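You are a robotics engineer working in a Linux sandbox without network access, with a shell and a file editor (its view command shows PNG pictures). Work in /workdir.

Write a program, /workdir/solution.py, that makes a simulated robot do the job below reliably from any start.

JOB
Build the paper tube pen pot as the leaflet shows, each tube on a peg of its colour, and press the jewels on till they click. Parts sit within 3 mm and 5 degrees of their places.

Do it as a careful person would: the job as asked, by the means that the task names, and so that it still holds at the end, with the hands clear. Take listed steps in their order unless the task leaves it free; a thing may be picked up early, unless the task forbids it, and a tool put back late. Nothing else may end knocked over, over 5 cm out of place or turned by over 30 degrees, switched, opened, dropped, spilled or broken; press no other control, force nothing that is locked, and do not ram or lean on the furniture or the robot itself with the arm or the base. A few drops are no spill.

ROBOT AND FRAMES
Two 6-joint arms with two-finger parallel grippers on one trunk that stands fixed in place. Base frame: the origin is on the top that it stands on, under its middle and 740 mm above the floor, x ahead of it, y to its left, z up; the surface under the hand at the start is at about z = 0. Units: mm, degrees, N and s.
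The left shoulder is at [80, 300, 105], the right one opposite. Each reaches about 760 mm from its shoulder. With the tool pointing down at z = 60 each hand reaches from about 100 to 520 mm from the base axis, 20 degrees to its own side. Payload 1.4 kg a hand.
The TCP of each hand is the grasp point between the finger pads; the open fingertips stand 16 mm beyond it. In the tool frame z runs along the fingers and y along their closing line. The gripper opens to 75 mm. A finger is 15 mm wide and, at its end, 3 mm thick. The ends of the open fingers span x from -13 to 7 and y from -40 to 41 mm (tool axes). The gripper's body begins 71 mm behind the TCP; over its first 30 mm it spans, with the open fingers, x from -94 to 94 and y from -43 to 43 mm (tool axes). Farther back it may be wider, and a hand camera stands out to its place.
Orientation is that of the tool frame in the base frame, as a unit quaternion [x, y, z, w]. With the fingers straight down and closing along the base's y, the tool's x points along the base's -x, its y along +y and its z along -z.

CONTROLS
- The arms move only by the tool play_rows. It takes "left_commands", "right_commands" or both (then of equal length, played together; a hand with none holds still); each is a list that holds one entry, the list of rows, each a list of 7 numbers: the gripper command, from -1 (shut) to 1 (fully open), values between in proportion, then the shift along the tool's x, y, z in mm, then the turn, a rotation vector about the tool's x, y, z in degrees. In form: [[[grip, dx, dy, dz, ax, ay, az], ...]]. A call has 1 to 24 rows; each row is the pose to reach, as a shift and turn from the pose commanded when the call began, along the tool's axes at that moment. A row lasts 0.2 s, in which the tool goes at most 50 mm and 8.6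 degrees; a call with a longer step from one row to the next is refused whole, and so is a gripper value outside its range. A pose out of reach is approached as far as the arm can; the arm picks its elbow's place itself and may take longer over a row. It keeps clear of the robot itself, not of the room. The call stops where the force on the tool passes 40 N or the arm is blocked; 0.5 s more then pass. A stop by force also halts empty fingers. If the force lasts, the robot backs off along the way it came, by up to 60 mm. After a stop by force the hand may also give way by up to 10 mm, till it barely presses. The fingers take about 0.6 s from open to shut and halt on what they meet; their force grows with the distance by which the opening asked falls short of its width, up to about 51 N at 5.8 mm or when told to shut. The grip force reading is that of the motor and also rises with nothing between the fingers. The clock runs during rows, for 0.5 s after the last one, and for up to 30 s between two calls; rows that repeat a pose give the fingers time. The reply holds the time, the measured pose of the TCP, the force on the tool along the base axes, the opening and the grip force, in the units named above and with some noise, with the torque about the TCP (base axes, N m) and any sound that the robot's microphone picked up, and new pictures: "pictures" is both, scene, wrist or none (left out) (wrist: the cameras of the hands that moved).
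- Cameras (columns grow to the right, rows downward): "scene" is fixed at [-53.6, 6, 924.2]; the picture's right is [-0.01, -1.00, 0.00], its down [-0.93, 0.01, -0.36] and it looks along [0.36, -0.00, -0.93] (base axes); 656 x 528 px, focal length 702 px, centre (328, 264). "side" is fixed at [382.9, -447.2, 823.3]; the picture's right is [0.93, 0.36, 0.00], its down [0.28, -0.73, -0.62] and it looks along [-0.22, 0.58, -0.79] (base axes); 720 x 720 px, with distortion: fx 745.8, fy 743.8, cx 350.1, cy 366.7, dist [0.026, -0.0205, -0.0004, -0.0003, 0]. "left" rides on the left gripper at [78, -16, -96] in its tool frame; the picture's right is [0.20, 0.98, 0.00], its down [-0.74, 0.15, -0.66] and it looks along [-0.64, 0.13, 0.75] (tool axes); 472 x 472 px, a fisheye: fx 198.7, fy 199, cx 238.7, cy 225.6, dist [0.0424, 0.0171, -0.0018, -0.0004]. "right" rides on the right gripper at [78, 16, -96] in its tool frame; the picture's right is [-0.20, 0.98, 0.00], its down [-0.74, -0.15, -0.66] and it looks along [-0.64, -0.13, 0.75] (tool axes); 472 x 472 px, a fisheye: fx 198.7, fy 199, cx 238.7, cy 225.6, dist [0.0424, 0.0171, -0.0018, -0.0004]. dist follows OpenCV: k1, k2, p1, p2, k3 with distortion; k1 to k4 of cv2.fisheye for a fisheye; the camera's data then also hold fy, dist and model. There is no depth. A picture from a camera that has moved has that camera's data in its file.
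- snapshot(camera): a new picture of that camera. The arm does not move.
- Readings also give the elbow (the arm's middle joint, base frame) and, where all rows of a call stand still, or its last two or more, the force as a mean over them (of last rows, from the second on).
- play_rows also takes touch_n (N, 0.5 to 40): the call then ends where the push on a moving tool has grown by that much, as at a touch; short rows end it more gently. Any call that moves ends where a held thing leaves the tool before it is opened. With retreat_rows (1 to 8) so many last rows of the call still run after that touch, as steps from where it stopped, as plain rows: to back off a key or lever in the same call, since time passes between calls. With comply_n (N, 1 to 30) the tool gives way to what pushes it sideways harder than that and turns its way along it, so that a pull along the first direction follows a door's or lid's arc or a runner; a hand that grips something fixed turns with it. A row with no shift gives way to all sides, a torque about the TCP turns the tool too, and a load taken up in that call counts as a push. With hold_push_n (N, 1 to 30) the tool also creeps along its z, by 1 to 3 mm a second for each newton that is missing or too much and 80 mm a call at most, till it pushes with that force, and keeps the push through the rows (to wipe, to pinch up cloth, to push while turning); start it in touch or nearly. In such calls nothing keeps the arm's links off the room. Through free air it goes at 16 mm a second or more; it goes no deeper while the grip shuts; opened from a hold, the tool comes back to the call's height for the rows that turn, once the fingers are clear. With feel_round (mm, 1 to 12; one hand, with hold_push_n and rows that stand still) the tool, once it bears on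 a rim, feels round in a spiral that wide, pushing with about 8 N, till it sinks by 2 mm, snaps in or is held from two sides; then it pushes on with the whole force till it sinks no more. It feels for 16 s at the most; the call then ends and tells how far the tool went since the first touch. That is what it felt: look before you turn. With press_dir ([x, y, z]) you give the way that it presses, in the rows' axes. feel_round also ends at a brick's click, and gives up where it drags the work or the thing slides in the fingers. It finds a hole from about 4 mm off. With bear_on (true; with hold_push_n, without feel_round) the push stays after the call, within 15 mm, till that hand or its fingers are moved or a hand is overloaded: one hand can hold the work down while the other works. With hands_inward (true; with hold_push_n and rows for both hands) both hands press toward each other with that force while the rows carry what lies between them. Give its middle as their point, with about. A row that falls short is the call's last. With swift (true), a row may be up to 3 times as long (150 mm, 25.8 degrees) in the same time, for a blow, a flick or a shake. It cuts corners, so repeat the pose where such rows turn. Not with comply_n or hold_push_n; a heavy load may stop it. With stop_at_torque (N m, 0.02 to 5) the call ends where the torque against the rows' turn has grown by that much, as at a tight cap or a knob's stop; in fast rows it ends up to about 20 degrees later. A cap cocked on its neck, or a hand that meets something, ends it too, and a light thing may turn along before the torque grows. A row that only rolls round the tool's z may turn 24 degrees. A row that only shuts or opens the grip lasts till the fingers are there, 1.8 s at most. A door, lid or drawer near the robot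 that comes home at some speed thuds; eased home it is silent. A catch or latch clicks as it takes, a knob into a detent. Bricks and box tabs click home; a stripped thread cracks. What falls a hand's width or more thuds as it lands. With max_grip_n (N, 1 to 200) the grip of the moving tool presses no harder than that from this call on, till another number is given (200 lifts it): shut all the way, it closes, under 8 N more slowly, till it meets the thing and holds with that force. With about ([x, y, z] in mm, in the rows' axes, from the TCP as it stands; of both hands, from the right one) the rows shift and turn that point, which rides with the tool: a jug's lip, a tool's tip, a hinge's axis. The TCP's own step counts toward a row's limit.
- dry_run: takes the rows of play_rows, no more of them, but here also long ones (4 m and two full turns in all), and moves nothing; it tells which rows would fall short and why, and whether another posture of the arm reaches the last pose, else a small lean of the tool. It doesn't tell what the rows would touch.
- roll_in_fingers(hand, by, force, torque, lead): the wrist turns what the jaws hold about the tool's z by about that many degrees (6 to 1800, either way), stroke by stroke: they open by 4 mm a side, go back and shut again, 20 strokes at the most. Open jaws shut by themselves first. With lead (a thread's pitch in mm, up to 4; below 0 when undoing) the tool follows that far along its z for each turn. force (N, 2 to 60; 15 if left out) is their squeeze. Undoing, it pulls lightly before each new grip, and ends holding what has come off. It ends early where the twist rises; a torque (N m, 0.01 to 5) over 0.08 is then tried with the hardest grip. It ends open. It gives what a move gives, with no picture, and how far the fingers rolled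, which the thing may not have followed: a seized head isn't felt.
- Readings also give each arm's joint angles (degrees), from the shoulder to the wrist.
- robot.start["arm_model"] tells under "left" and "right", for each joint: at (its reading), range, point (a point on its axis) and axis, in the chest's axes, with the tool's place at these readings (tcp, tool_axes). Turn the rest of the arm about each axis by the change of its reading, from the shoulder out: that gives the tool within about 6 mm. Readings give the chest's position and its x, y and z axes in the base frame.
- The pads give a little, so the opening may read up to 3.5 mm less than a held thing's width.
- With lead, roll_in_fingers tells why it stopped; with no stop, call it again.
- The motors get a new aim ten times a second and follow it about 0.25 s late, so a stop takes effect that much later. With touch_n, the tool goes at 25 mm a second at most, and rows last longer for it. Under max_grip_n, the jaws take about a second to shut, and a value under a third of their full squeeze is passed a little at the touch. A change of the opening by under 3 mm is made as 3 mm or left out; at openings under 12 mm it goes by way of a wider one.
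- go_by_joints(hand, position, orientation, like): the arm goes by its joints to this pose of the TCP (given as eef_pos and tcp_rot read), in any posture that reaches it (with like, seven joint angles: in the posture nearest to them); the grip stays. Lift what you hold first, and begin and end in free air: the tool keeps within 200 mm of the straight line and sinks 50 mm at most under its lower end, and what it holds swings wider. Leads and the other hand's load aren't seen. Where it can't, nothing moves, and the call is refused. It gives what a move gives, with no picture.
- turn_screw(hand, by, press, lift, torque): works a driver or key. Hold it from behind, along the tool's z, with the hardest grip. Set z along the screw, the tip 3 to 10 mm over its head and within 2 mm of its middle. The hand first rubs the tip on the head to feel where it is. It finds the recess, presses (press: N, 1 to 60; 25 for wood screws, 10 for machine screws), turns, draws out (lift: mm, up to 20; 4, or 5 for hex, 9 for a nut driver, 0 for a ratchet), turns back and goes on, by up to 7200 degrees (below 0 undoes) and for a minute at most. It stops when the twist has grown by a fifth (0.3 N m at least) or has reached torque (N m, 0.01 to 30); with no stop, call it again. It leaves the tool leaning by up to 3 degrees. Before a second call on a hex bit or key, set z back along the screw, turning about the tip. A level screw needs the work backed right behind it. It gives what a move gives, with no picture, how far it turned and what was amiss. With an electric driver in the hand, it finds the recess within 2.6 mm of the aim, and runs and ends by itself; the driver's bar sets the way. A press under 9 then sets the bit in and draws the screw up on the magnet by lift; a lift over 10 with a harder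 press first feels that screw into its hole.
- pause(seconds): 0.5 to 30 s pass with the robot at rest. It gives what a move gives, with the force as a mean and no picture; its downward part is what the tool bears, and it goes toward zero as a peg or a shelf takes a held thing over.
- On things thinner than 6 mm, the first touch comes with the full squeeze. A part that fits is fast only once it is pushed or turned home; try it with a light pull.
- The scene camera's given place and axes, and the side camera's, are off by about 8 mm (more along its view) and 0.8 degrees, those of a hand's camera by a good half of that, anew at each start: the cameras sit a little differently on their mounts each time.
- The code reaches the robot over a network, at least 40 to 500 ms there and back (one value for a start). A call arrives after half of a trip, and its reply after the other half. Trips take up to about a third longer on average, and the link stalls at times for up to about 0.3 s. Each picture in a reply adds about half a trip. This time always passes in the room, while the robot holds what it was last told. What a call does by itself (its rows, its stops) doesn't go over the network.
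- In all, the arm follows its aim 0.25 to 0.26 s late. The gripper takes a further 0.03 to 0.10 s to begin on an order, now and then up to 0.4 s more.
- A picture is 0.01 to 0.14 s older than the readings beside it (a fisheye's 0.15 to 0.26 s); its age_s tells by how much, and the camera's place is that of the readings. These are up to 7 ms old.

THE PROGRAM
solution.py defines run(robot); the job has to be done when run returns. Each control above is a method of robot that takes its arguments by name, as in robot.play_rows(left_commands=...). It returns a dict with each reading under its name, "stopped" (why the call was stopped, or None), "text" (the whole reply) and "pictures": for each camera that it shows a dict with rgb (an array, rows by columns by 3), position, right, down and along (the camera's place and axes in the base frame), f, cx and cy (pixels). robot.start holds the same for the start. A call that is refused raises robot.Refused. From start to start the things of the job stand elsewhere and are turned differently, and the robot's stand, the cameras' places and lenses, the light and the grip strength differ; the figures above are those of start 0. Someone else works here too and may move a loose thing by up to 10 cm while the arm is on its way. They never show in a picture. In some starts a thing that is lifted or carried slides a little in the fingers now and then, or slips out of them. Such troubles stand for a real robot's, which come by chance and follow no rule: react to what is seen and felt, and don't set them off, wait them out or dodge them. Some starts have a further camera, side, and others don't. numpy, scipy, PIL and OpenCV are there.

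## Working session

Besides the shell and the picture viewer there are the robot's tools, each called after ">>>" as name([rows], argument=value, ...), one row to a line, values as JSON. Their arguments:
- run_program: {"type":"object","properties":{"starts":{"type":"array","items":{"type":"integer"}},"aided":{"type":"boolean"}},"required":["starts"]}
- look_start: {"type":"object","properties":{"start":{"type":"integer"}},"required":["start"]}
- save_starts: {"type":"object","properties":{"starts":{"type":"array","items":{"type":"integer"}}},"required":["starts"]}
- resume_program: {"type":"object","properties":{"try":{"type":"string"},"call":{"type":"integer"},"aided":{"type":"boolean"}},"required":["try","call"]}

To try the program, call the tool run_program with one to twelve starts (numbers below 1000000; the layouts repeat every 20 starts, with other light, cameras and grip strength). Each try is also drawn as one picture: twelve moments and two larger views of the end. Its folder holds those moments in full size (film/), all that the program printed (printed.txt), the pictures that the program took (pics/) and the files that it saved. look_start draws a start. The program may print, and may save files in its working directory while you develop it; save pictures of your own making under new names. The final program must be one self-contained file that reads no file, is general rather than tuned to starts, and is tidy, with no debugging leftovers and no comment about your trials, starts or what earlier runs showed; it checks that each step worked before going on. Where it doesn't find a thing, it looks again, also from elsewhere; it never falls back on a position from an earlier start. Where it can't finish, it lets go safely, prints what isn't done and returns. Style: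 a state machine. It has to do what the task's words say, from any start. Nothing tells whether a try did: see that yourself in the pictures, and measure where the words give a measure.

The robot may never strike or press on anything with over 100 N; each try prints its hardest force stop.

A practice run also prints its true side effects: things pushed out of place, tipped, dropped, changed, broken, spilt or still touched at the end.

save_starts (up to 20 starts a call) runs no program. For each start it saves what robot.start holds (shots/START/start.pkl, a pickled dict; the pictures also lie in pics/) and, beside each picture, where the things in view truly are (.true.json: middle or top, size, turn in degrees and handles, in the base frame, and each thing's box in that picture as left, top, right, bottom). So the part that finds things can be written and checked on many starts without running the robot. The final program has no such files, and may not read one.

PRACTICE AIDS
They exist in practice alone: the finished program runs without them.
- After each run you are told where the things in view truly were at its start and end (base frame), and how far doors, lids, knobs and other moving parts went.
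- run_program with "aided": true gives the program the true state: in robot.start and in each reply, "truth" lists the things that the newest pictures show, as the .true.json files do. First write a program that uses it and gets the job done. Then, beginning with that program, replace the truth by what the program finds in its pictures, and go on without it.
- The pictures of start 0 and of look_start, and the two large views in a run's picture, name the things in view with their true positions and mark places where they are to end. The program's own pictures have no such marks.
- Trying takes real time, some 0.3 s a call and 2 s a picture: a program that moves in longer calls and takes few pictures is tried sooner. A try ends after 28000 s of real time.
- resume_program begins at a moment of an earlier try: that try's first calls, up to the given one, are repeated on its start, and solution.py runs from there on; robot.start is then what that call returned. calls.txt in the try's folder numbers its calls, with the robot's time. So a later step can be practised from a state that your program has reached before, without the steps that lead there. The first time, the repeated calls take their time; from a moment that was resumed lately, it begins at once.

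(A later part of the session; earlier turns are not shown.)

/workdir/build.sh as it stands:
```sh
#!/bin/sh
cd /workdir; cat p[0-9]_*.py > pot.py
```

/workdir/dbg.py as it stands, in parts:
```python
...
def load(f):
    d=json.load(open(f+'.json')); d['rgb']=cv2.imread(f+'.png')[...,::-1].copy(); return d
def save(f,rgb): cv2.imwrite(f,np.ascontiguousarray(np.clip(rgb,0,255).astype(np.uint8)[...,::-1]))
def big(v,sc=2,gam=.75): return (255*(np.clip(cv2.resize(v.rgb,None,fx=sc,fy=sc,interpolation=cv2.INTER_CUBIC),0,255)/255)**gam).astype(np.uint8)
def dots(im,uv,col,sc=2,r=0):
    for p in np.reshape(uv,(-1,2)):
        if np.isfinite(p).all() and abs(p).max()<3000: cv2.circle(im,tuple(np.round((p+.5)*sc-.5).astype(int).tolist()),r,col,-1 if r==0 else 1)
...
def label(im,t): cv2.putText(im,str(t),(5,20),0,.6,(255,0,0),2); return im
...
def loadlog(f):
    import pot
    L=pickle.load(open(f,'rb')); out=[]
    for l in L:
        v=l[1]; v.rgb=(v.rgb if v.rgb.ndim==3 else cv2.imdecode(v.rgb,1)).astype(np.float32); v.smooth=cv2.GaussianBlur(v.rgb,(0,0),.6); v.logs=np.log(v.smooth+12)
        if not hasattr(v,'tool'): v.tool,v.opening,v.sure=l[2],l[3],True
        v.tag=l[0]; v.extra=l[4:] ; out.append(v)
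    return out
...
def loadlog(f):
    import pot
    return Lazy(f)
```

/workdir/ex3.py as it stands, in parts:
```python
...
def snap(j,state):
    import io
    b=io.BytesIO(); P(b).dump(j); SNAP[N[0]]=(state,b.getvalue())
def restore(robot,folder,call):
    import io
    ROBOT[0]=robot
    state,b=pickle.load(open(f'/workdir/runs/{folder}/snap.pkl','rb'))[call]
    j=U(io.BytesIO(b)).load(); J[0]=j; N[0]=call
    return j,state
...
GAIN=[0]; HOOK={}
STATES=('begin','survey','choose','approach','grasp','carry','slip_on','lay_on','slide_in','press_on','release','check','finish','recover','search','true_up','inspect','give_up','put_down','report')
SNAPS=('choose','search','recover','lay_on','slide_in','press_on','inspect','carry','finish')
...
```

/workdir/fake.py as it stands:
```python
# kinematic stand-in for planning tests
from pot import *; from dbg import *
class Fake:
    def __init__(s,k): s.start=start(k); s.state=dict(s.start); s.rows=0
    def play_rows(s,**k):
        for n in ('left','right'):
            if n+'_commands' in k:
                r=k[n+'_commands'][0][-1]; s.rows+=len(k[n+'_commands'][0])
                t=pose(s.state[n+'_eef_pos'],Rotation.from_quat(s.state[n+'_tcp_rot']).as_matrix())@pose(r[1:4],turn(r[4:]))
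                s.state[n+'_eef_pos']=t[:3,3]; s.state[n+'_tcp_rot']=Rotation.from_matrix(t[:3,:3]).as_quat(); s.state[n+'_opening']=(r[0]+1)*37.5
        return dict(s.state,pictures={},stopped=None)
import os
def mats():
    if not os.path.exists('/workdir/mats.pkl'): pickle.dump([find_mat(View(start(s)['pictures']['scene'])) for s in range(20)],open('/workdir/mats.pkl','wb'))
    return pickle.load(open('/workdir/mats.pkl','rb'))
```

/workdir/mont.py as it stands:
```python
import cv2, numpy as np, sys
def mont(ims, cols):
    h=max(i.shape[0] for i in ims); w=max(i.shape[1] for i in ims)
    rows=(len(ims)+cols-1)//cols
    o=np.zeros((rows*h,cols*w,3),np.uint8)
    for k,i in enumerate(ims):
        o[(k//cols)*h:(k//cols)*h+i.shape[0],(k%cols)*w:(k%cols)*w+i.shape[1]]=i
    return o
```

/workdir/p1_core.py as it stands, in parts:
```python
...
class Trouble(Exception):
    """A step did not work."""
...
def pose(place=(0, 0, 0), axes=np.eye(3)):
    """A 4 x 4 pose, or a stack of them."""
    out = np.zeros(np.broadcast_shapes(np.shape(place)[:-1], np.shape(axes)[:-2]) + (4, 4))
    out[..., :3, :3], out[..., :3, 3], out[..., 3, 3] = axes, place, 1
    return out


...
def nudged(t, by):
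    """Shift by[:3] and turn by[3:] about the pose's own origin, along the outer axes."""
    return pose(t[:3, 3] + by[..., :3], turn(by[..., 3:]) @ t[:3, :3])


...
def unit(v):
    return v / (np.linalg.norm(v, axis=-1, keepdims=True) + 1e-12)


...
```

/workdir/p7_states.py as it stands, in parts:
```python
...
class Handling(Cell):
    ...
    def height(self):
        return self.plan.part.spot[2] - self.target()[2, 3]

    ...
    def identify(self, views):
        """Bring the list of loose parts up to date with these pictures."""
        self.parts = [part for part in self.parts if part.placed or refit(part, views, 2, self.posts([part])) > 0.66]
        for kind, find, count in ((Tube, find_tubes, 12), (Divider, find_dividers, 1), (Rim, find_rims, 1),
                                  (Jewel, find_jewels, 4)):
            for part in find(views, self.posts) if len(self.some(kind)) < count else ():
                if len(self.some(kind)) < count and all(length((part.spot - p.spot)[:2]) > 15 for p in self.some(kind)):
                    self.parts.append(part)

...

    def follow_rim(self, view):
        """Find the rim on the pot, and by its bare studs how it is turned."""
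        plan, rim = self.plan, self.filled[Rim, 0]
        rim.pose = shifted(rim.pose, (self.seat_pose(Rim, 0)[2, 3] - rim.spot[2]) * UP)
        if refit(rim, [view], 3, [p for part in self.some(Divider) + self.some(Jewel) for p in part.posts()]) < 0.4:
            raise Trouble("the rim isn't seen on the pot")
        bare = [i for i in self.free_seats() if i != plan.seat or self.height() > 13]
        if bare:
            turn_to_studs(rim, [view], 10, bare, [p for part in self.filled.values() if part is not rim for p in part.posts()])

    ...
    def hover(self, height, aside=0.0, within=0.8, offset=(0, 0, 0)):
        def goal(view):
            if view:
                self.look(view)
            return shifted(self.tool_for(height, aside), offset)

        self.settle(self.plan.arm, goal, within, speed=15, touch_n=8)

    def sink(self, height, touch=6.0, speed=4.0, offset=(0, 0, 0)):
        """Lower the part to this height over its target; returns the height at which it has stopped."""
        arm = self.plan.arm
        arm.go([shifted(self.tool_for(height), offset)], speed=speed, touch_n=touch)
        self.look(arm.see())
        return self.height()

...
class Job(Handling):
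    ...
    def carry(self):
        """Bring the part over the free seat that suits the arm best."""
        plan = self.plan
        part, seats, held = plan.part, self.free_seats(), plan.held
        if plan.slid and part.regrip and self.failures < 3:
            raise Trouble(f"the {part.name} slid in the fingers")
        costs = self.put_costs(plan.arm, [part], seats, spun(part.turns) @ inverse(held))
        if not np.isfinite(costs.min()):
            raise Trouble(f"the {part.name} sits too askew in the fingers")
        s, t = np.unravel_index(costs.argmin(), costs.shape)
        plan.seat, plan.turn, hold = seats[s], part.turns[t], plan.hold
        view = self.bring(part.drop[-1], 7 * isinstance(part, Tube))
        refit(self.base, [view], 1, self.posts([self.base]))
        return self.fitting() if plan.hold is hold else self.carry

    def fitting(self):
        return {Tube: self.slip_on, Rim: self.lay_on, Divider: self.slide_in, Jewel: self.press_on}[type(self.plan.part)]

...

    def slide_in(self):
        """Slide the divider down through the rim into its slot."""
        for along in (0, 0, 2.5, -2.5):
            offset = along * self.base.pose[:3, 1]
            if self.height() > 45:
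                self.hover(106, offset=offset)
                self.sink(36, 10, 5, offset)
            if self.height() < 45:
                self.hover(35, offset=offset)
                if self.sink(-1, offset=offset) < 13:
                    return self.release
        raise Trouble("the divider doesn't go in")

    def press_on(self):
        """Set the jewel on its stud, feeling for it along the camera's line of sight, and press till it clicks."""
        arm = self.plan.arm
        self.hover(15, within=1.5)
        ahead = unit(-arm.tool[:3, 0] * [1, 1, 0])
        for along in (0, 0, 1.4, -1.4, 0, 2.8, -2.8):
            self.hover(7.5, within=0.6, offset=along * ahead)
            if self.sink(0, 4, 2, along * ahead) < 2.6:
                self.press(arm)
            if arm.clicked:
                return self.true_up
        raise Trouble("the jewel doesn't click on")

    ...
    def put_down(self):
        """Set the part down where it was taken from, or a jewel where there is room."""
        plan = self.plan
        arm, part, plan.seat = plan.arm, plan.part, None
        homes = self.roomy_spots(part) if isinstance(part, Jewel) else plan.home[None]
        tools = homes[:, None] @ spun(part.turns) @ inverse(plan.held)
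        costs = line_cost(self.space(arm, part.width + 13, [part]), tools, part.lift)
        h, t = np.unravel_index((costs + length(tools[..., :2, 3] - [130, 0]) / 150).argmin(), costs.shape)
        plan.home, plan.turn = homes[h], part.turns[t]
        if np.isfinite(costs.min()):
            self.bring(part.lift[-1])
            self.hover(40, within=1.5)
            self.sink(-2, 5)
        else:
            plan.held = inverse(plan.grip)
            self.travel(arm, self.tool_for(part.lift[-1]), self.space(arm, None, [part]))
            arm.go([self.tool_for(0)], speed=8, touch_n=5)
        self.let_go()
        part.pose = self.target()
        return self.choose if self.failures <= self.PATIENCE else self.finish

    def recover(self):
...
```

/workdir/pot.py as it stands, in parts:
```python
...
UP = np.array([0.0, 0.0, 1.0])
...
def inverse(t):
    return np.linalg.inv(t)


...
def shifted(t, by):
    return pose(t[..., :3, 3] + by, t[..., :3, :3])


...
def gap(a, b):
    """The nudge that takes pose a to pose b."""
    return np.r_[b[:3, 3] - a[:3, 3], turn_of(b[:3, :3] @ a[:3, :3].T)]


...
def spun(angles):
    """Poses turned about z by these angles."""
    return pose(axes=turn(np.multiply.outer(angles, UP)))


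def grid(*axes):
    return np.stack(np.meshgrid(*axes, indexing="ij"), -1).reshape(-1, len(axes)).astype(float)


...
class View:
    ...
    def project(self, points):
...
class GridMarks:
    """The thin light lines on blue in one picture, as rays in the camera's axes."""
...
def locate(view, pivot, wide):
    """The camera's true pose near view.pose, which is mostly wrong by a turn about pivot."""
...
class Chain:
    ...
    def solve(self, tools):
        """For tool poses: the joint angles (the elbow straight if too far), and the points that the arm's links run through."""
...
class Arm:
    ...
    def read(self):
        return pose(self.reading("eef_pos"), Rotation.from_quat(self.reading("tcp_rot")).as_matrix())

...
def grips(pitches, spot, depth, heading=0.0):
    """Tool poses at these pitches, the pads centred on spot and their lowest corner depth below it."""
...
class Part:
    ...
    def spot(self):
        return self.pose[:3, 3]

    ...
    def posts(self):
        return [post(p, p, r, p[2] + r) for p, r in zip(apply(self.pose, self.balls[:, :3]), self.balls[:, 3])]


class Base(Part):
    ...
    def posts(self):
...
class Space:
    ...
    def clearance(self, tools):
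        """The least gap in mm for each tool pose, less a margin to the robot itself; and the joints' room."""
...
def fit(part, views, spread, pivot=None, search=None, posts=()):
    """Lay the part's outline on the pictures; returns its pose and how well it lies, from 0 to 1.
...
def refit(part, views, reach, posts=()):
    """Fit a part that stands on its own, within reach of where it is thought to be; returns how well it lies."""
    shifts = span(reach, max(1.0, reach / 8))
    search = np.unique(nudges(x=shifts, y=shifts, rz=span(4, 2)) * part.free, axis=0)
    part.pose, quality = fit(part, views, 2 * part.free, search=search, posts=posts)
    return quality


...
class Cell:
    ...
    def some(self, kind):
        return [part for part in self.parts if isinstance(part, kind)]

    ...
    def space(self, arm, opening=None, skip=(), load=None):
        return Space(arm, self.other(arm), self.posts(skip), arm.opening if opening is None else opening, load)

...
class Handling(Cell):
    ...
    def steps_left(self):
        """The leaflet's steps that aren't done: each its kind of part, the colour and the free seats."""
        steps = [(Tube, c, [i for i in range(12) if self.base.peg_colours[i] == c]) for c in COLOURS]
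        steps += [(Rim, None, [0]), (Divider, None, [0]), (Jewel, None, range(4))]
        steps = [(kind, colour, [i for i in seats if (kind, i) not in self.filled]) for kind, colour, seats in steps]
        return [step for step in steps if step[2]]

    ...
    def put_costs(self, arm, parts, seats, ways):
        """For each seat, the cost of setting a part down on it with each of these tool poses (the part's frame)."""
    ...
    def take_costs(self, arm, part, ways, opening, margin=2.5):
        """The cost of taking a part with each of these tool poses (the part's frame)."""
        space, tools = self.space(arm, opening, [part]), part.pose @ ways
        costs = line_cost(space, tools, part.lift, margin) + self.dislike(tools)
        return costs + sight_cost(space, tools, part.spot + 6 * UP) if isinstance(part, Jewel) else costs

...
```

```bash
cd /workdir && python3 - <<'E'
s=open('p7_states.py').read()
old=s[s.index('    def slide_in(self):'):s.index('    def press_on(self):')]
new='''    def feed_in(self):
        """Feed the divider down through the rim's hole."""
        ahead = unit(-self.plan.arm.tool[:3, 0] * [1, 1, 0])
        for along in (-0.7, -0.7, -3, 1.5):
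            if self.height() > 50:
                self.hover(110, within=1.0, offset=along * ahead)
                self.sink(42, offset=along * ahead)
        if self.height() > 50:
            raise Trouble("the divider doesn't go through the rim")
        return self.slide_in

    def slide_in(self):
        """Feel for the slot, and slide the divider far enough into it to drop home."""
        for offset in [(0, 0), (0, 0), (-2.5, 0), (2.5, 0), (0, -2), (0, 2)] @ self.base.pose[:3, :2].T:
            self.hover(42, within=1.0, offset=offset)
            if self.sink(-1, offset=offset) < 13:
                return self.release
        self.hover(42)
        self.hover(110, within=3.0)
        raise Trouble("the divider doesn't go in its slot")

'''
s=s.replace(old,new)
s=s.replace("Divider: self.slide_in,","Divider: self.feed_in,")
s=s.replace('''        refit(self.base, [view], 1, self.posts([self.base]))
        return self.fitting()''','''        self.follow_base(view)
        return self.fitting()''')
s=s.replace('''    def follow_rim(self, view):''','''    def follow_base(self, view):
        """The base has a little play between its stops; one picture corrects its place only in part."""
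        base = self.base
        found = fit(base, [view], 0.5 * base.free, posts=self.posts([base]))[0]
        base.pose = nudged(base.pose, 0.3 * gap(base.pose, found))

    def follow_rim(self, view):''')
s=s.replace('''        self.parts = [part for part in self.parts if part.placed or refit(part, views, 2, self.posts([part])) > 0.66]
''','''        self.parts = [part for part in self.parts if part.placed or (
            not isinstance(part, Divider) and refit(part, views, 2, self.posts([part])) > 0.66)]
''')
s=s.replace('''        return self.choose if self.failures <= self.PATIENCE else self.finish
''','''        return self.finish if self.failures > self.PATIENCE else self.search if isinstance(part, Divider) else self.choose
''')
open('p7_states.py','w').write(s)
s=open('ex3.py').read()
s=s.replace("'lay_on','slide_in'","'lay_on','feed_in','slide_in'")
open('ex3.py','w').write(s)
E
./build.sh; grep -nE "TROUBLE|STATE|SLID|grid lost|thud|CHOOSE|carry seat" runs/019_start68/out.txt | head -64 | cut -c1-150; cat t20.py
```

```text
2:29s #13 CHOOSE left gold tube at [  15.1 -115.2] cost 0.1 rel 10 pitch 22
5:69s #20   carry seat 8 turn 0.0
11:80s #26 CHOOSE left gold tube at [ 15.3 168.3] cost 0.3 rel 11 pitch 22
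14:97s #34   carry seat 2 turn 315.0
20:108s #40 CHOOSE left gold tube at [ -39.8 -115.2] cost 1.2 rel -27 pitch 22
23:127s #47   carry seat 3 turn 60.0
29:138s #53 CHOOSE left gold tube at [-39.8 221.5] cost 2.7 rel 35 pitch 22
32:156s #60   carry seat 9 turn 285.0
38:167s #66 CHOOSE left black tube at [ 15.1 115.3] cost 0.1 rel 12 pitch 22
41:181s #72   carry seat 1 turn 330.0
47:192s #78 CHOOSE left black tube at [  15.1 -168. ] cost 0.3 rel -1 pitch 22
50:209s #87   carry seat 7 turn 30.0
56:220s #93 CHOOSE left black tube at [ -39.8 -220.9] cost 1.8 rel 10 pitch 30
59:239s #101   carry seat 10 turn 60.0
65:250s #107 CHOOSE left black tube at [-39.8 115.1] cost 3.5 rel 32 pitch 30
68:264s #113   carry seat 4 turn 330.0
74:276s #119 CHOOSE left purple tube at [ 15.1 221.6] cost 0.2 rel 11 pitch 22
77:294s #127   carry seat 0 turn 270.0
83:305s #133 CHOOSE left purple tube at [  15.2 -221. ] cost 0.5 rel 18 pitch 22
86:321s #139   carry seat 6 turn 0.0
93:333s #146 CHOOSE left purple tube at [ -39.9 -168.1] cost 1.7 rel -38 pitch 22
95:348s #152    TEXT ['heard: thud', 'stopped in row 8 (left hand): the held thing left the tool; the commanded pose is now the measured one'] [1.4, -
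96:348s #152 TROUBLE in carry Trouble('the left arm was stopped on its way: stopped in row 8 (left hand): the held thing left the tool; the commanded 
97:350s #154 STATE recover -> search
99:382s #165 CHOOSE right purple tube at [   0.2 -121.5] cost 1.0 rel 14 pitch 30
102:407s #171   carry seat 5 turn 0.0
109:426s #179 TROUBLE in choose Trouble('no arm can bring a tube to its place') v165
110:426s #179 STATE recover -> search
112:456s #190 TROUBLE in choose Trouble('no arm can bring a tube to its place') v174
113:456s #190 STATE recover -> search
115:488s #201 TROUBLE in choose Trouble('no arm can bring a tube to its place') v183
116:488s #201 STATE recover -> search
118:521s #212 TROUBLE in choose Trouble('no arm can bring a tube to its place') v192
119:521s #212 STATE recover -> search
121:550s #222 TROUBLE in choose Trouble('no arm can bring a tube to its place') v200
122:550s #222 STATE recover -> search
124:581s #233 TROUBLE in choose Trouble('no arm can bring a tube to its place') v209
125:581s #233 STATE recover -> search
127:612s #244 TROUBLE in choose Trouble('no arm can bring a tube to its place') v218
128:612s #244 STATE recover -> search
130:644s #255 TROUBLE in choose Trouble('no arm can bring a tube to its place') v227
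131:644s #255 STATE recover -> search
133:674s #266 TROUBLE in choose Trouble('no arm can bring a tube to its place') v236
134:674s #266 STATE recover -> search
136:707s #277 CHOOSE left purple tube at [-39.7 168.3] cost 4.1 rel 25 pitch 22
139:726s #284   carry seat 11 turn 255.0
145:737s #290 CHOOSE left  rim at [144.3 166.2] cost 1.1 rel 4 pitch 22
146:744s #292 TROUBLE in approach Trouble("the rim isn't where it was") v258
147:747s #294 STATE recover -> search
149:774s #305 CHOOSE left  rim at [141.9  82.2] cost 1.4 rel 24 pitch 14
152:793s #311   carry seat 0 turn 270.0
157:800s #315 TROUBLE in lay_on Trouble("the left hand was stopped: stopped in row 2 (left hand): the force on the tool changed by as much as was aske
159:801s #316 STATE recover -> carry
161:806s #317   carry seat 0 turn 180.0
172:830s #330 CHOOSE right  divider at [120.3   0.2] cost 3.0 rel 34 pitch 46
175:848s #337   carry seat 0 turn 0.0
210:887s #367 TROUBLE in slide_in Trouble("the divider doesn't go in") v325
212:889s #368 STATE recover -> carry
214:890s #369   carry seat 0 turn 0.0
245:925s #395 TROUBLE in slide_in Trouble("the divider doesn't go in") v353
246:927s #396     watch v354 d=[ 10.8   1.5 -14.3  -0.2   7.4   0.4] gain=0.13 SLID op=2.1 off=[  0.5 -14.9 106. ] tilt=5.9 F=[-0.8, -1.2, -1.3]
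247:927s #396 STATE recover -> put_down
248:931s #397     watch v355 d=[-0. -0. -0. -0.  0. -0.] gain=0.00 SLID op=2.1 off=[ 7.7 -5.7 46.1] tilt=1.3 F=[-1.5, -0.7, -0.4]
249:932s #398     watch v356 d=[ 0.  0.  0.  0. -0.  0.] gain=0.00 SLID op=2.1 off=[-0.2 -2.7 37.6] tilt=0.5 F=[0.3, 1.1, 0.6]
# whole-job planner test with a kinematic stand-in and no perception
import sys,time,os,types,pot
from fake import *
np.set_printoptions(precision=0,suppress=True)
Fake.Refused=type('Refused',(Exception,),{})
def world(s):
    f=f'/workdir/v/world{s}.pkl'
    if os.path.exists(f): return pickle.load(open(f,'rb'))
    T=truth(s); v=View(start(s)['pictures']['scene']); m,e=find_mat(v); v=v.at(e)
    card=[t for t in T if t['name']=='pot divider'][0]
    # shift the mat so that the true divider stands at (120, 0)
    m=shifted(m,(np.array(card['centre'])-apply(m,[120,0,0]))*[1,1,0])
    P=[]
    for t in T:
        c=apply(inverse(m),t['centre']); at=pose([c[0],c[1],MAT_Z]); n=t['name']
        if 'tube' in n: P.append(Tube(at,n.split()[0]))
        if 'rim' in n: P.append(Rim(at@spun(t['yaw']-np.degrees(np.arctan2(m[1,0],m[0,0])))))
        if 'divider' in n: P.append(Divider(at))
        if 'jewel' in n: P.append(Jewel(at))
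    V=[v]
    if 'side' in start(s)['pictures']:
        w=View(start(s)['pictures']['side']); x=find_mat(w)
        if x: V.append(w.at(x[1]))
    for sp,q in spot_jewels(V):
        J=[p for p in P if p.name=='jewel']
        if len(J)<4 and all(length((sp-p.spot)[:2])>20 for p in J): P.append(Jewel(pose([*sp[:2],MAT_Z])))
    pickle.dump((m,P),open(f,'wb')); return m,P
_w={s:world(s) for s in map(int,sys.argv[1:])}
Arm.see=lambda self,view=None: types.SimpleNamespace(tool=self.tool,eye=(self.tool@self.mount)[:3,3])
Arm.picture=lambda self: None
Arm.calibrate=lambda self,v: True
pot.rate=lambda *a: 1.; pot.refit=lambda *a: 1.
pot.Hold=lambda part,view,posts: types.SimpleNamespace(pose=inverse(view.tool)@part.pose)
class FJ(Job):
    def overview(s): return []
    def identify(s,v): s.parts=s.world
    def resight(s,*a): pass
    def holds(s): return s.plan.arm.grip<0
    def watch(s,view,clear=True): s.plan.part.pose=view.tool@s.plan.held
    def follow_rim(s,v): pass
    def find_placed(s,v): s.plan.part.pose=s.target(); return 1.,True
    def press(s,arm): arm.clicked=True
    def recover(s): s.log.append(f'!!{s.trouble}'); return super().recover()
    def release(s):
        p=s.plan; s.log.append(f'{p.arm.name[0]}{p.part.name[0]}{p.cost:.0f}/{np.degrees(np.arccos(-p.grip[2,2])):.0f}'); return super().release()
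    def put_down(s):
        p=s.plan; a=p.part.spot[:2]; r=super().put_down(); s.log.append(f'ASIDE({p.arm.name[0]} {p.cost:.1f} {turn_of(p.grip[:3,:3]@DOWN)} pitch{np.degrees(np.arccos(-p.grip[2,2])):.0f} {p.home[:2,3]})'); return r
    def report(s): s.log.append('DONE' if not s.steps_left() else f'LEFT {s.trouble}')
def fb(v):
    b=Base(pose([0,0,MAT_Z])); b.peg_colours=[dict(p='purple',b='black',g='gold')[c] for c in 'pbggbppbggbp']; return b
pot.find_base=fb
for s,(m,P) in _w.items():
    R=Fake(s); j=FJ(R); j.world=P; j.log=[]; t=time.time(); j.arms=[Arm(R,n,m) for n in('left','right')]
    j.work(j.survey); print(s,len(P),' '.join(j.log),'rows',R.rows,'cpu',round(time.time()-t),flush=True)
    if j.steps_left() and os.environ.get('DBG'):
        parts=[p for p in j.some(Jewel) if not p.placed]; seats=j.free_seats(); kind=Jewel; ways=spun(kind.turns)[:,None]@kind.grips
        print('  all',[p.spot[:2] for p in j.some(Jewel)] if 0 else '', 'left',[p.spot for p in parts],seats)
        for arm in j.arms:
            if not parts: continue
            takes=np.array([line_cost(j.space(arm,kind.opening,[p]),p.pose@ways,kind.lift) for p in parts])
            print('  ',arm.name,'foot',arm.foot[:2],'take',takes.min((0,1)).round(1).tolist(),'put',[j.put_costs(arm,parts,[s],ways).min((0,1)).round(1).tolist() for s in range(4)])
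```

```bash
cd /workdir && cat fake.py | head -40; cat > t29.py <<'E'
import sys,io,pickle,ex3
from pot import *
np.set_printoptions(precision=1,suppress=True,linewidth=200)
j,state=ex3.restore(None,sys.argv[1],int(sys.argv[2]))
kind,colour,seats=j.steps_left()[0]
parts=[p for p in j.some(kind) if p.colour==colour and not p.placed]
ways=spun(kind.turns)[:,None]@kind.grips
print(state,seats,[p.spot[:2] for p in parts])
for arm in j.arms:
    print(arm.name,arm.foot,'err',gap(arm.read,arm.mat@arm.tool))
    print(' take',np.array([j.take_costs(arm,p,ways,kind.opening) for p in parts]).min(1))
    print(' put',j.put_costs(arm,parts,seats,ways).min(1))
E
python3 - <<'E'
import pickle
S=pickle.load(open('runs/019_start68/snap.pkl','rb'))
print([(k,v[0]) for k,v in S.items() if 100<k<300])
E
python3 t29.py 019_start68 119;python3 t29.py 019_start68 190; python3 t29.py 019_start68 277
```

```text
# kinematic stand-in for planning tests
from pot import *; from dbg import *
class Fake:
    def __init__(s,k): s.start=start(k); s.state=dict(s.start); s.rows=0
    def play_rows(s,**k):
        for n in ('left','right'):
            if n+'_commands' in k:
                r=k[n+'_commands'][0][-1]; s.rows+=len(k[n+'_commands'][0])
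                t=pose(s.state[n+'_eef_pos'],Rotation.from_quat(s.state[n+'_tcp_rot']).as_matrix())@pose(r[1:4],turn(r[4:]))
                s.state[n+'_eef_pos']=t[:3,3]; s.state[n+'_tcp_rot']=Rotation.from_matrix(t[:3,:3]).as_quat(); s.state[n+'_opening']=(r[0]+1)*37.5
        return dict(s.state,pictures={},stopped=None)
import os
def mats():
    if not os.path.exists('/workdir/mats.pkl'): pickle.dump([find_mat(View(start(s)['pictures']['scene'])) for s in range(20)],open('/workdir/mats.pkl','wb'))
    return pickle.load(open('/workdir/mats.pkl','rb'))
[(107, 'choose'), (112, 'carry'), (119, 'choose'), (126, 'carry'), (133, 'choose'), (138, 'carry'), (146, 'choose'), (151, 'carry'), (152, 'recover'), (154, 'search'), (165, 'choose'), (170, 'carry'), (178, 'choose'), (179, 'search'), (190, 'search'), (201, 'search'), (212, 'search'), (222, 'search'), (233, 'search'), (244, 'search'), (255, 'search'), (266, 'search'), (277, 'choose'), (282, 'carry'), (290, 'choose'), (292, 'recover'), (294, 'search')]
choose [0, 5, 6, 11] [array([ -39.9, -168.1]), array([-39.7, 168.3]), array([  15.2, -221. ]), array([ 15.1, 221.6])]
left [-176.3  153.8   64.1] err [-5.4 -2.9  2.8 -0.5 -1.8  2.1]
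 take [[1.4 0.3 0.3 0.3 0.6 inf]
 [inf 2.7 inf inf inf inf]
 [inf 0.1 0.1 0.4 0.4 inf]
 [1.  0.  0.4 0.6 0.7 inf]]
 put [[0.8 0.1 0.2 0.1 0.4 inf]
 [inf 2.5 1.7 1.4 1.9 inf]
 [1.5 0.3 0.2 0.1 1.1 inf]
 [1.8 1.3 1.1 1.5 1.5 inf]]
right [-174.7 -446.2   64.1] err [-10.2   0.6   6.7  -3.2  -3.9   3.4]
 take [[2.  0.6 0.2 0.2 0.6 inf]
 [inf inf inf inf inf inf]
 [1.4 1.  0.4 0.8 1.4 inf]
 [inf inf inf inf inf inf]]
 put [[inf inf inf inf inf inf]
 [inf inf inf inf inf inf]
 [inf inf inf inf inf inf]
 [inf inf inf inf inf inf]]
search [11] [array([-39.9, 168.3])]
left [-176.3  153.8   64.1] err [-5.7 -0.4  1.5  0.8 -0.6  2.2]
 take [[inf inf inf inf inf inf]]
 put [[1.9 1.2 1.1 1.3 1.5 inf]]
right [-174.7 -446.2   64.1] err [-9.  -4.2  8.5 -3.3 -4.   3.4]
 take [[inf inf inf inf inf inf]]
 put [[inf inf 1.9 0.6 0.9 inf]]
choose [11] [array([-39.7, 168.3])]
left [-176.3  153.8   64.1] err [-5.7  0.2  1.8  0.8 -0.4  2.2]
 take [[inf 2.9 inf inf inf inf]]
 put [[1.9 1.2 1.1 1.3 1.5 inf]]
right [-174.7 -446.2   64.1] err [-7.9 -5.3  5.4 -3.2 -3.4  3.3]
 take [[inf inf inf inf inf inf]]
 put [[inf inf inf 0.6 0.9 inf]]
```

```bash
cd /workdir && cat > t30.py <<'E'
import sys,io,pickle,ex3
from pot import *
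np.set_printoptions(precision=1,suppress=True,linewidth=220)
j,state=ex3.restore(None,sys.argv[1],int(sys.argv[2]))
p=[p for p in j.some(Tube) if not p.placed][0]; arm=j.arms[0]; sp=j.space(arm,36,[p]); print(arm.chain.range)
for pitch in (10,14,18,22,26,30,34):
    G=grips([pitch],[0,0,82],8.5); A=np.arange(-60,91,15.); T=p.pose@spun(A)@G
    gs,rs=zip(*[sp.clearance(shifted(T,h*UP)) for h in (0,20,55,102)]); gs=np.array(gs);rs=np.array(rs)
    print(pitch,'gap',gs[:3].min(0),'top',gs[3]); print('   room',rs.min(0), arm.chain.solve(arm.mat@T[6:7])[0][0], arm.chain.solve(arm.mat@shifted(T[6:7],102*UP))[0][0])
E
python3 t30.py 019_start68 190
```

```text
[[-148.  173.]
 [ -88.  118.]
 [  32.  175.]
 [ -88.   88.]
 [   2.  178.]
 [-118.  118.]]
10 gap [ 28.2  29.6   6.1 -12.2 -17.6  -6.6  14.3  35.   30.6  27.8  27.6] top [ 35.   35.   35.   28.3  24.6  32.7  35.   35.   35.   35.  -99. ]
   room [ -7.7  -5.7  -4.   -2.9  -2.4  -2.4  -3.1  -4.3  -6.   -8.2 -10.6] [ -7.6 -31.2 132.2  69.7  93.8  21.9] [ -7.6 -25.9 105.7  90.9  93.8  21.9]
14 gap [ 26.3  28.5   4.5 -16.2 -23.1 -10.7  12.2  32.   27.9  26.2  27.2] top [ 35.   35.   35.   28.2  23.8  32.5  35.   35.   35.   35.  -99. ]
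   room [ -7.6  -4.8  -2.5  -1.   -0.2  -0.3  -1.2  -2.9  -5.3  -8.2 -11.4] [ -5.6 -35.1 133.9  68.4  95.7  23.6] [ -5.6 -29.  107.2  89.   95.7  23.6]
18 gap [ 24.5  25.    3.5 -19.6 -28.2 -14.4   9.   28.4  25.1  24.6  26.9] top [ 35.   35.   35.   28.6  23.5  32.9  35.   35.   35.   35.  -99. ]
   room [ -7.9  -4.2  -1.2   1.    2.    1.9   0.6  -1.7  -4.9  -8.6 -12.5] [ -3.3 -39.1 135.7  67.2  97.9  25.4] [ -3.3 -32.2 108.8  87.2  97.9  25.4]
22 gap [ 22.6  21.4  -1.3 -22.4 -33.  -17.5   3.6  24.8  22.4  23.   20.1] top [ 35.   35.   35.   29.5  23.7  33.8  35.   35.   35.   35.  -99. ]
   room [ -8.6  -4.   -0.    2.8   4.3   4.1   2.4  -0.7  -4.8  -9.4 -14.1] [ -0.5 -42.9 137.4  66.2 100.6  27.5] [ -0.5 -35.3 110.5  85.4 100.6  27.5]
26 gap [ 20.8  17.9  -6.4 -25.8 -37.2 -22.2  -1.6  21.2  19.7  17.9  11.8] top [ 35.   35.   35.   31.   24.4  35.   35.   35.   35.  -99.  -99. ]
   room [ -9.7  -4.2   0.8   4.6   6.5   6.3   4.   -0.1  -5.3 -10.8 -16. ] [  2.8 -46.7 139.1  65.3 103.7  30. ] [  2.8 -38.3 112.2  83.8 103.7  30. ]
30 gap [ 19.1  14.6 -11.4 -32.6 -40.6 -28.6  -6.6  17.8  17.1  10.4   3.4] top [-99.   35.   35.   29.2  22.9  32.7  35.   35.   35.  -99.  -99. ]
   room [-11.4  -5.    1.2   6.2   8.8   8.5   5.4   0.1  -6.2 -12.5 -18.2] [  6.8 -50.3 140.8  64.7 107.4  32.8] [  6.8 -41.2 113.9  82.4 107.4  32.8]
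34 gap [ 17.3  11.6 -16.  -39.2 -47.8 -34.5 -11.3  14.4  14.5   3.5 -99. ] top [-99.   35.   35.   27.2  20.   30.9  35.   35.   35.  -99.  -99. ]
   room [-13.5  -6.4   1.    7.4  11.1  10.7   6.4  -0.4  -7.8 -14.8 -20.6] [ 11.6 -53.7 142.4  64.5 111.7  36.2] [ 11.6 -43.9 115.7  81.4 111.7  36.2]
```

```bash
cd /workdir && grep -nE "TROUBLE|STATE|SLID|grid lost|thud|CHOOSE.*jewel" runs/019_start66/out.txt | cut -c1-200; sed -n '/v157/,+6p' runs/019_start66/out.txt | cut -c1-200; grep -nE -B3 -A3 "TROUBLE" runs/019_start67/out.txt | cut -c1-220;  grep -nE -B3 -A3 "TROUBLE" runs/018_start73/out.txt | cut -c1-220
```

```text
110:412s #166    grid lost 158
116:420s #169 TROUBLE in slip_on Trouble("the right hand was stopped: stopped in row 2 (right hand): the force on the tool changed by as much as was asked; the commanded pose now lies on the row's lin
118:422s #170 STATE recover -> carry
153:516s #213 CHOOSE left  jewel at [114.4  95.4] cost 2.6 rel 3 pitch 14
181:559s #237 CHOOSE left  jewel at [211.1  86. ] cost 3.8 rel -3 pitch 22
182:563s #238    grid lost 222
183:563s #238 TROUBLE in approach Trouble("the jewel isn't where it was") v222
184:564s #239 STATE recover -> search
185:574s #243    grid lost 223
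187:596s #250 CHOOSE right  jewel at [ 159.4 -143.2] cost 2.7 rel 9 pitch 14
252:663s #288 CHOOSE right  jewel at [ 204.4 -149. ] cost 3.9 rel -4 pitch 22
276:707s #309 CHOOSE left  jewel at [211.5  86. ] cost 4.1 rel -3 pitch 22
277:713s #310    grid lost 285
278:713s #310 TROUBLE in approach Trouble("the jewel isn't where it was") v285
279:714s #311 STATE recover -> search
281:746s #322 CHOOSE left  jewel at [211.4  86.1] cost 5.3 rel -48 pitch 30
155-496s #229   placed v211 [-0.1  1.6 -3.2 -0.   0.3  0.1] 0.86 True
156-496s #229 CHOOSE right  jewel at [199.1 -63.7] cost 2.1 rel 4 pitch 14
157-508s #234    TEXT ['stopped in row 6 (right hand): the held thing left the tool; the commanded pose is now the measured one'] [-0.3, -0.3, -1.3]
158:508s #234 TROUBLE in grasp Trouble('the jewel left the fingers') v216
159-512s #236 STATE recover -> search
160-551s #250 search [('d', None), ('r', None), ('j', None), ('j', None), ('j', None), ('j', None)] 12 v225
161-551s #250 CHOOSE right  jewel at [204.5  68. ] cost 2.1 rel -1 pitch 14
206-598s #270 CHOOSE left  jewel at [208.3  68. ] cost 2.9 rel -4 pitch 22
207-614s #278     watch v257 d=[ 0.  0.  0.  0. -0.  0.] gain=0.00 op=16.8 off=[ -1.3   0.2 130.4] tilt=0.4 F=[-0.5, -0.3, 0.0]
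208-616s #279    TEXT ['heard: thud', 'stopped in row 6 (left hand): the held thing left the tool; the commanded pose is now the measured one'] [1.1, 0.0, 0.9]
209:616s #279 TROUBLE in carry Trouble('the left arm was stopped on its way: stopped in row 6 (left hand): the held thing left the tool; the commanded pose is now the measured one') v257
210-619s #281 STATE recover -> search
211-648s #291 search [('d', None), ('r', None), ('j', None), ('j', None), ('j', None), ('j', None)] 12 v265
212-648s #291 CHOOSE left  jewel at [93.1 31.3] cost 4.1 rel -55 pitch 22
```

```bash
cd /workdir && sed -n '106,119p' runs/019_start66/out.txt | cut -c1-200; cat > t31.py <<'E'
import sys
from dbg import *
from pot import *
run=sys.argv[1]; L=loadlog(f'runs/{run}/log.pkl'); ims=[]
for i in map(int,sys.argv[2].split(',')):
    v=L[i]; m=GridMarks(v)
    for wide in (False,True):
        f=locate(v,v.tool[:3,3],wide)
        print(i,'marks',m.count,'wide',wide,None if f is None else (gap(v.tool,f[0]@inverse(v.pose)@v.tool),np.sqrt(np.diag(f[1]))))
    im=big(v,1.3)
    for u in np.arange(-50,201,50): dots(im,v.project(grid([u],np.arange(-215,236,5),[8])),(255,0,0),1.3)
    for w in np.arange(-215,236,50): dots(im,v.project(grid(np.arange(-50,201,5),[w],[8])),(255,0,0),1.3)
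    ims.append(label(im,f'{i} {v.tag}'))
while len(ims)%3: ims.append(ims[0]*0)
save('v/a.png',np.vstack([np.hstack(ims[i:i+3]) for i in range(0,len(ims),3)]))
E
python3 t31.py 019_start66 157,158,159,222,223,285
```

```text
394s #158     watch v151 d=[ 0.2  0.4  0.4 -0.1 -0.   0. ] gain=0.00 op=18.5 off=[-0.1  0.6 41.2] tilt=0.1 F=[0.6, 0.4, 0.9]
396s #159     watch v152 d=[ 0.2  0.   0.   0.   0.1 -0. ] gain=0.02 op=18.5 off=[-1.  -0.7 19.2] tilt=0.2 F=[0.8, 0.9, -0.5]
400s #161   placed v153 [-0.1 -0.   0.1  0.  -0.1  0. ] 0.91 True
400s #161 CHOOSE right purple tube at [ 15.1 221.2] cost 3.6 rel 10 pitch 46
412s #166    grid lost 158
412s #166     watch v158 d=[-0.  0.  0.  0.  0.  0.] gain=0.00 op=18.9 off=[-3.9 -5.8 94.4] tilt=1.7 F=[0.2, 1.3, 0.3]
417s #167     watch v159 d=[ 0. -0. -0. -0. -0. -0.] gain=0.02 op=18.9 off=[ -7.    1.7 102.8] tilt=1.7 F=[-0.7, -0.8, -0.9]
417s #167   carry seat 6 turn 15.0
418s #168     watch v160 d=[ 0.1  0.  -0.7  0.   0.4 -0. ] gain=0.08 op=18.9 off=[ -6.9  -0.6 100.6] tilt=0.4 F=[0.1, -0.1, 0.1]
420s #169    TEXT ["stopped in row 2 (right hand): the force on the tool changed by as much as was asked; the commanded pose now lies on the row's line, as far along as t"] [-0.6, -0.8, -1.1]
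420s #169 TROUBLE in slip_on Trouble("the right hand was stopped: stopped in row 2 (right hand): the force on the tool changed by as much as was asked; the commanded pose now lies on the row's line, a
422s #170     watch v161 d=[-0.3  0.4  1.  -0.2 -0.6  0.1] gain=0.02 op=18.9 off=[ -8.    0.9 139.9] tilt=0.6 F=[-1.0, 0.6, 0.3]
422s #170 STATE recover -> carry
424s #171     watch v162 d=[ 0.2 -0.4 -0.3  0.2  0.1 -0.1] gain=0.00 op=18.9 off=[ -8.6  -4.1 100.4] tilt=0.5 F=[0.4, 0.1, 1.0]
157 marks 1115 wide False (array([-0.,  0., -0., -0., -0., -0.]), array([0.06, 0.07, 0.08, 0.04, 0.03, 0.02]))
157 marks 1115 wide True (array([-0.,  0., -0., -0., -0., -0.]), array([0.06, 0.07, 0.08, 0.04, 0.03, 0.02]))
158 marks 324 wide False (array([ 4.07,  5.5 , 23.78,  3.79, -1.97, -0.14]), array([0.73, 0.94, 0.95, 0.27, 0.17, 0.11]))
158 marks 324 wide True (array([ 4.08,  5.56, 23.79,  3.77, -1.96, -0.13]), array([0.73, 0.95, 0.95, 0.27, 0.17, 0.11]))
159 marks 282 wide False (array([ 0.  ,  0.06,  0.14, -0.02,  0.02, -0.02]), array([0.55, 0.62, 0.49, 0.12, 0.07, 0.09]))
159 marks 282 wide True (array([ 0.  ,  0.06,  0.14, -0.02,  0.02, -0.02]), array([0.55, 0.62, 0.49, 0.12, 0.07, 0.09]))
222 marks 1866 wide False (array([ 5.92, -3.05, 14.26, -1.25, -2.77, -0.  ]), array([0.28, 0.1 , 0.1 , 0.02, 0.07, 0.01]))
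222 marks 1866 wide True (array([ 5.92, -3.05, 14.26, -1.25, -2.77, -0.  ]), array([0.28, 0.1 , 0.1 , 0.02, 0.07, 0.01]))
223 marks 2108 wide False None
223 marks 2108 wide True (array([-10.34,   3.48, -23.  ,   1.42,   3.67,  -0.01]), array([0.19, 0.09, 0.11, 0.02, 0.05, 0.01]))
285 marks 1918 wide False (array([ 3.93, -3.46, 15.59, -1.27, -2.83, -0.2 ]), array([0.26, 0.1 , 0.1 , 0.02, 0.07, 0.01]))
285 marks 1918 wide True (array([ 3.93, -3.46, 15.59, -1.27, -2.83, -0.2 ]), array([0.26, 0.1 , 0.1 , 0.02, 0.07, 0.01]))
```

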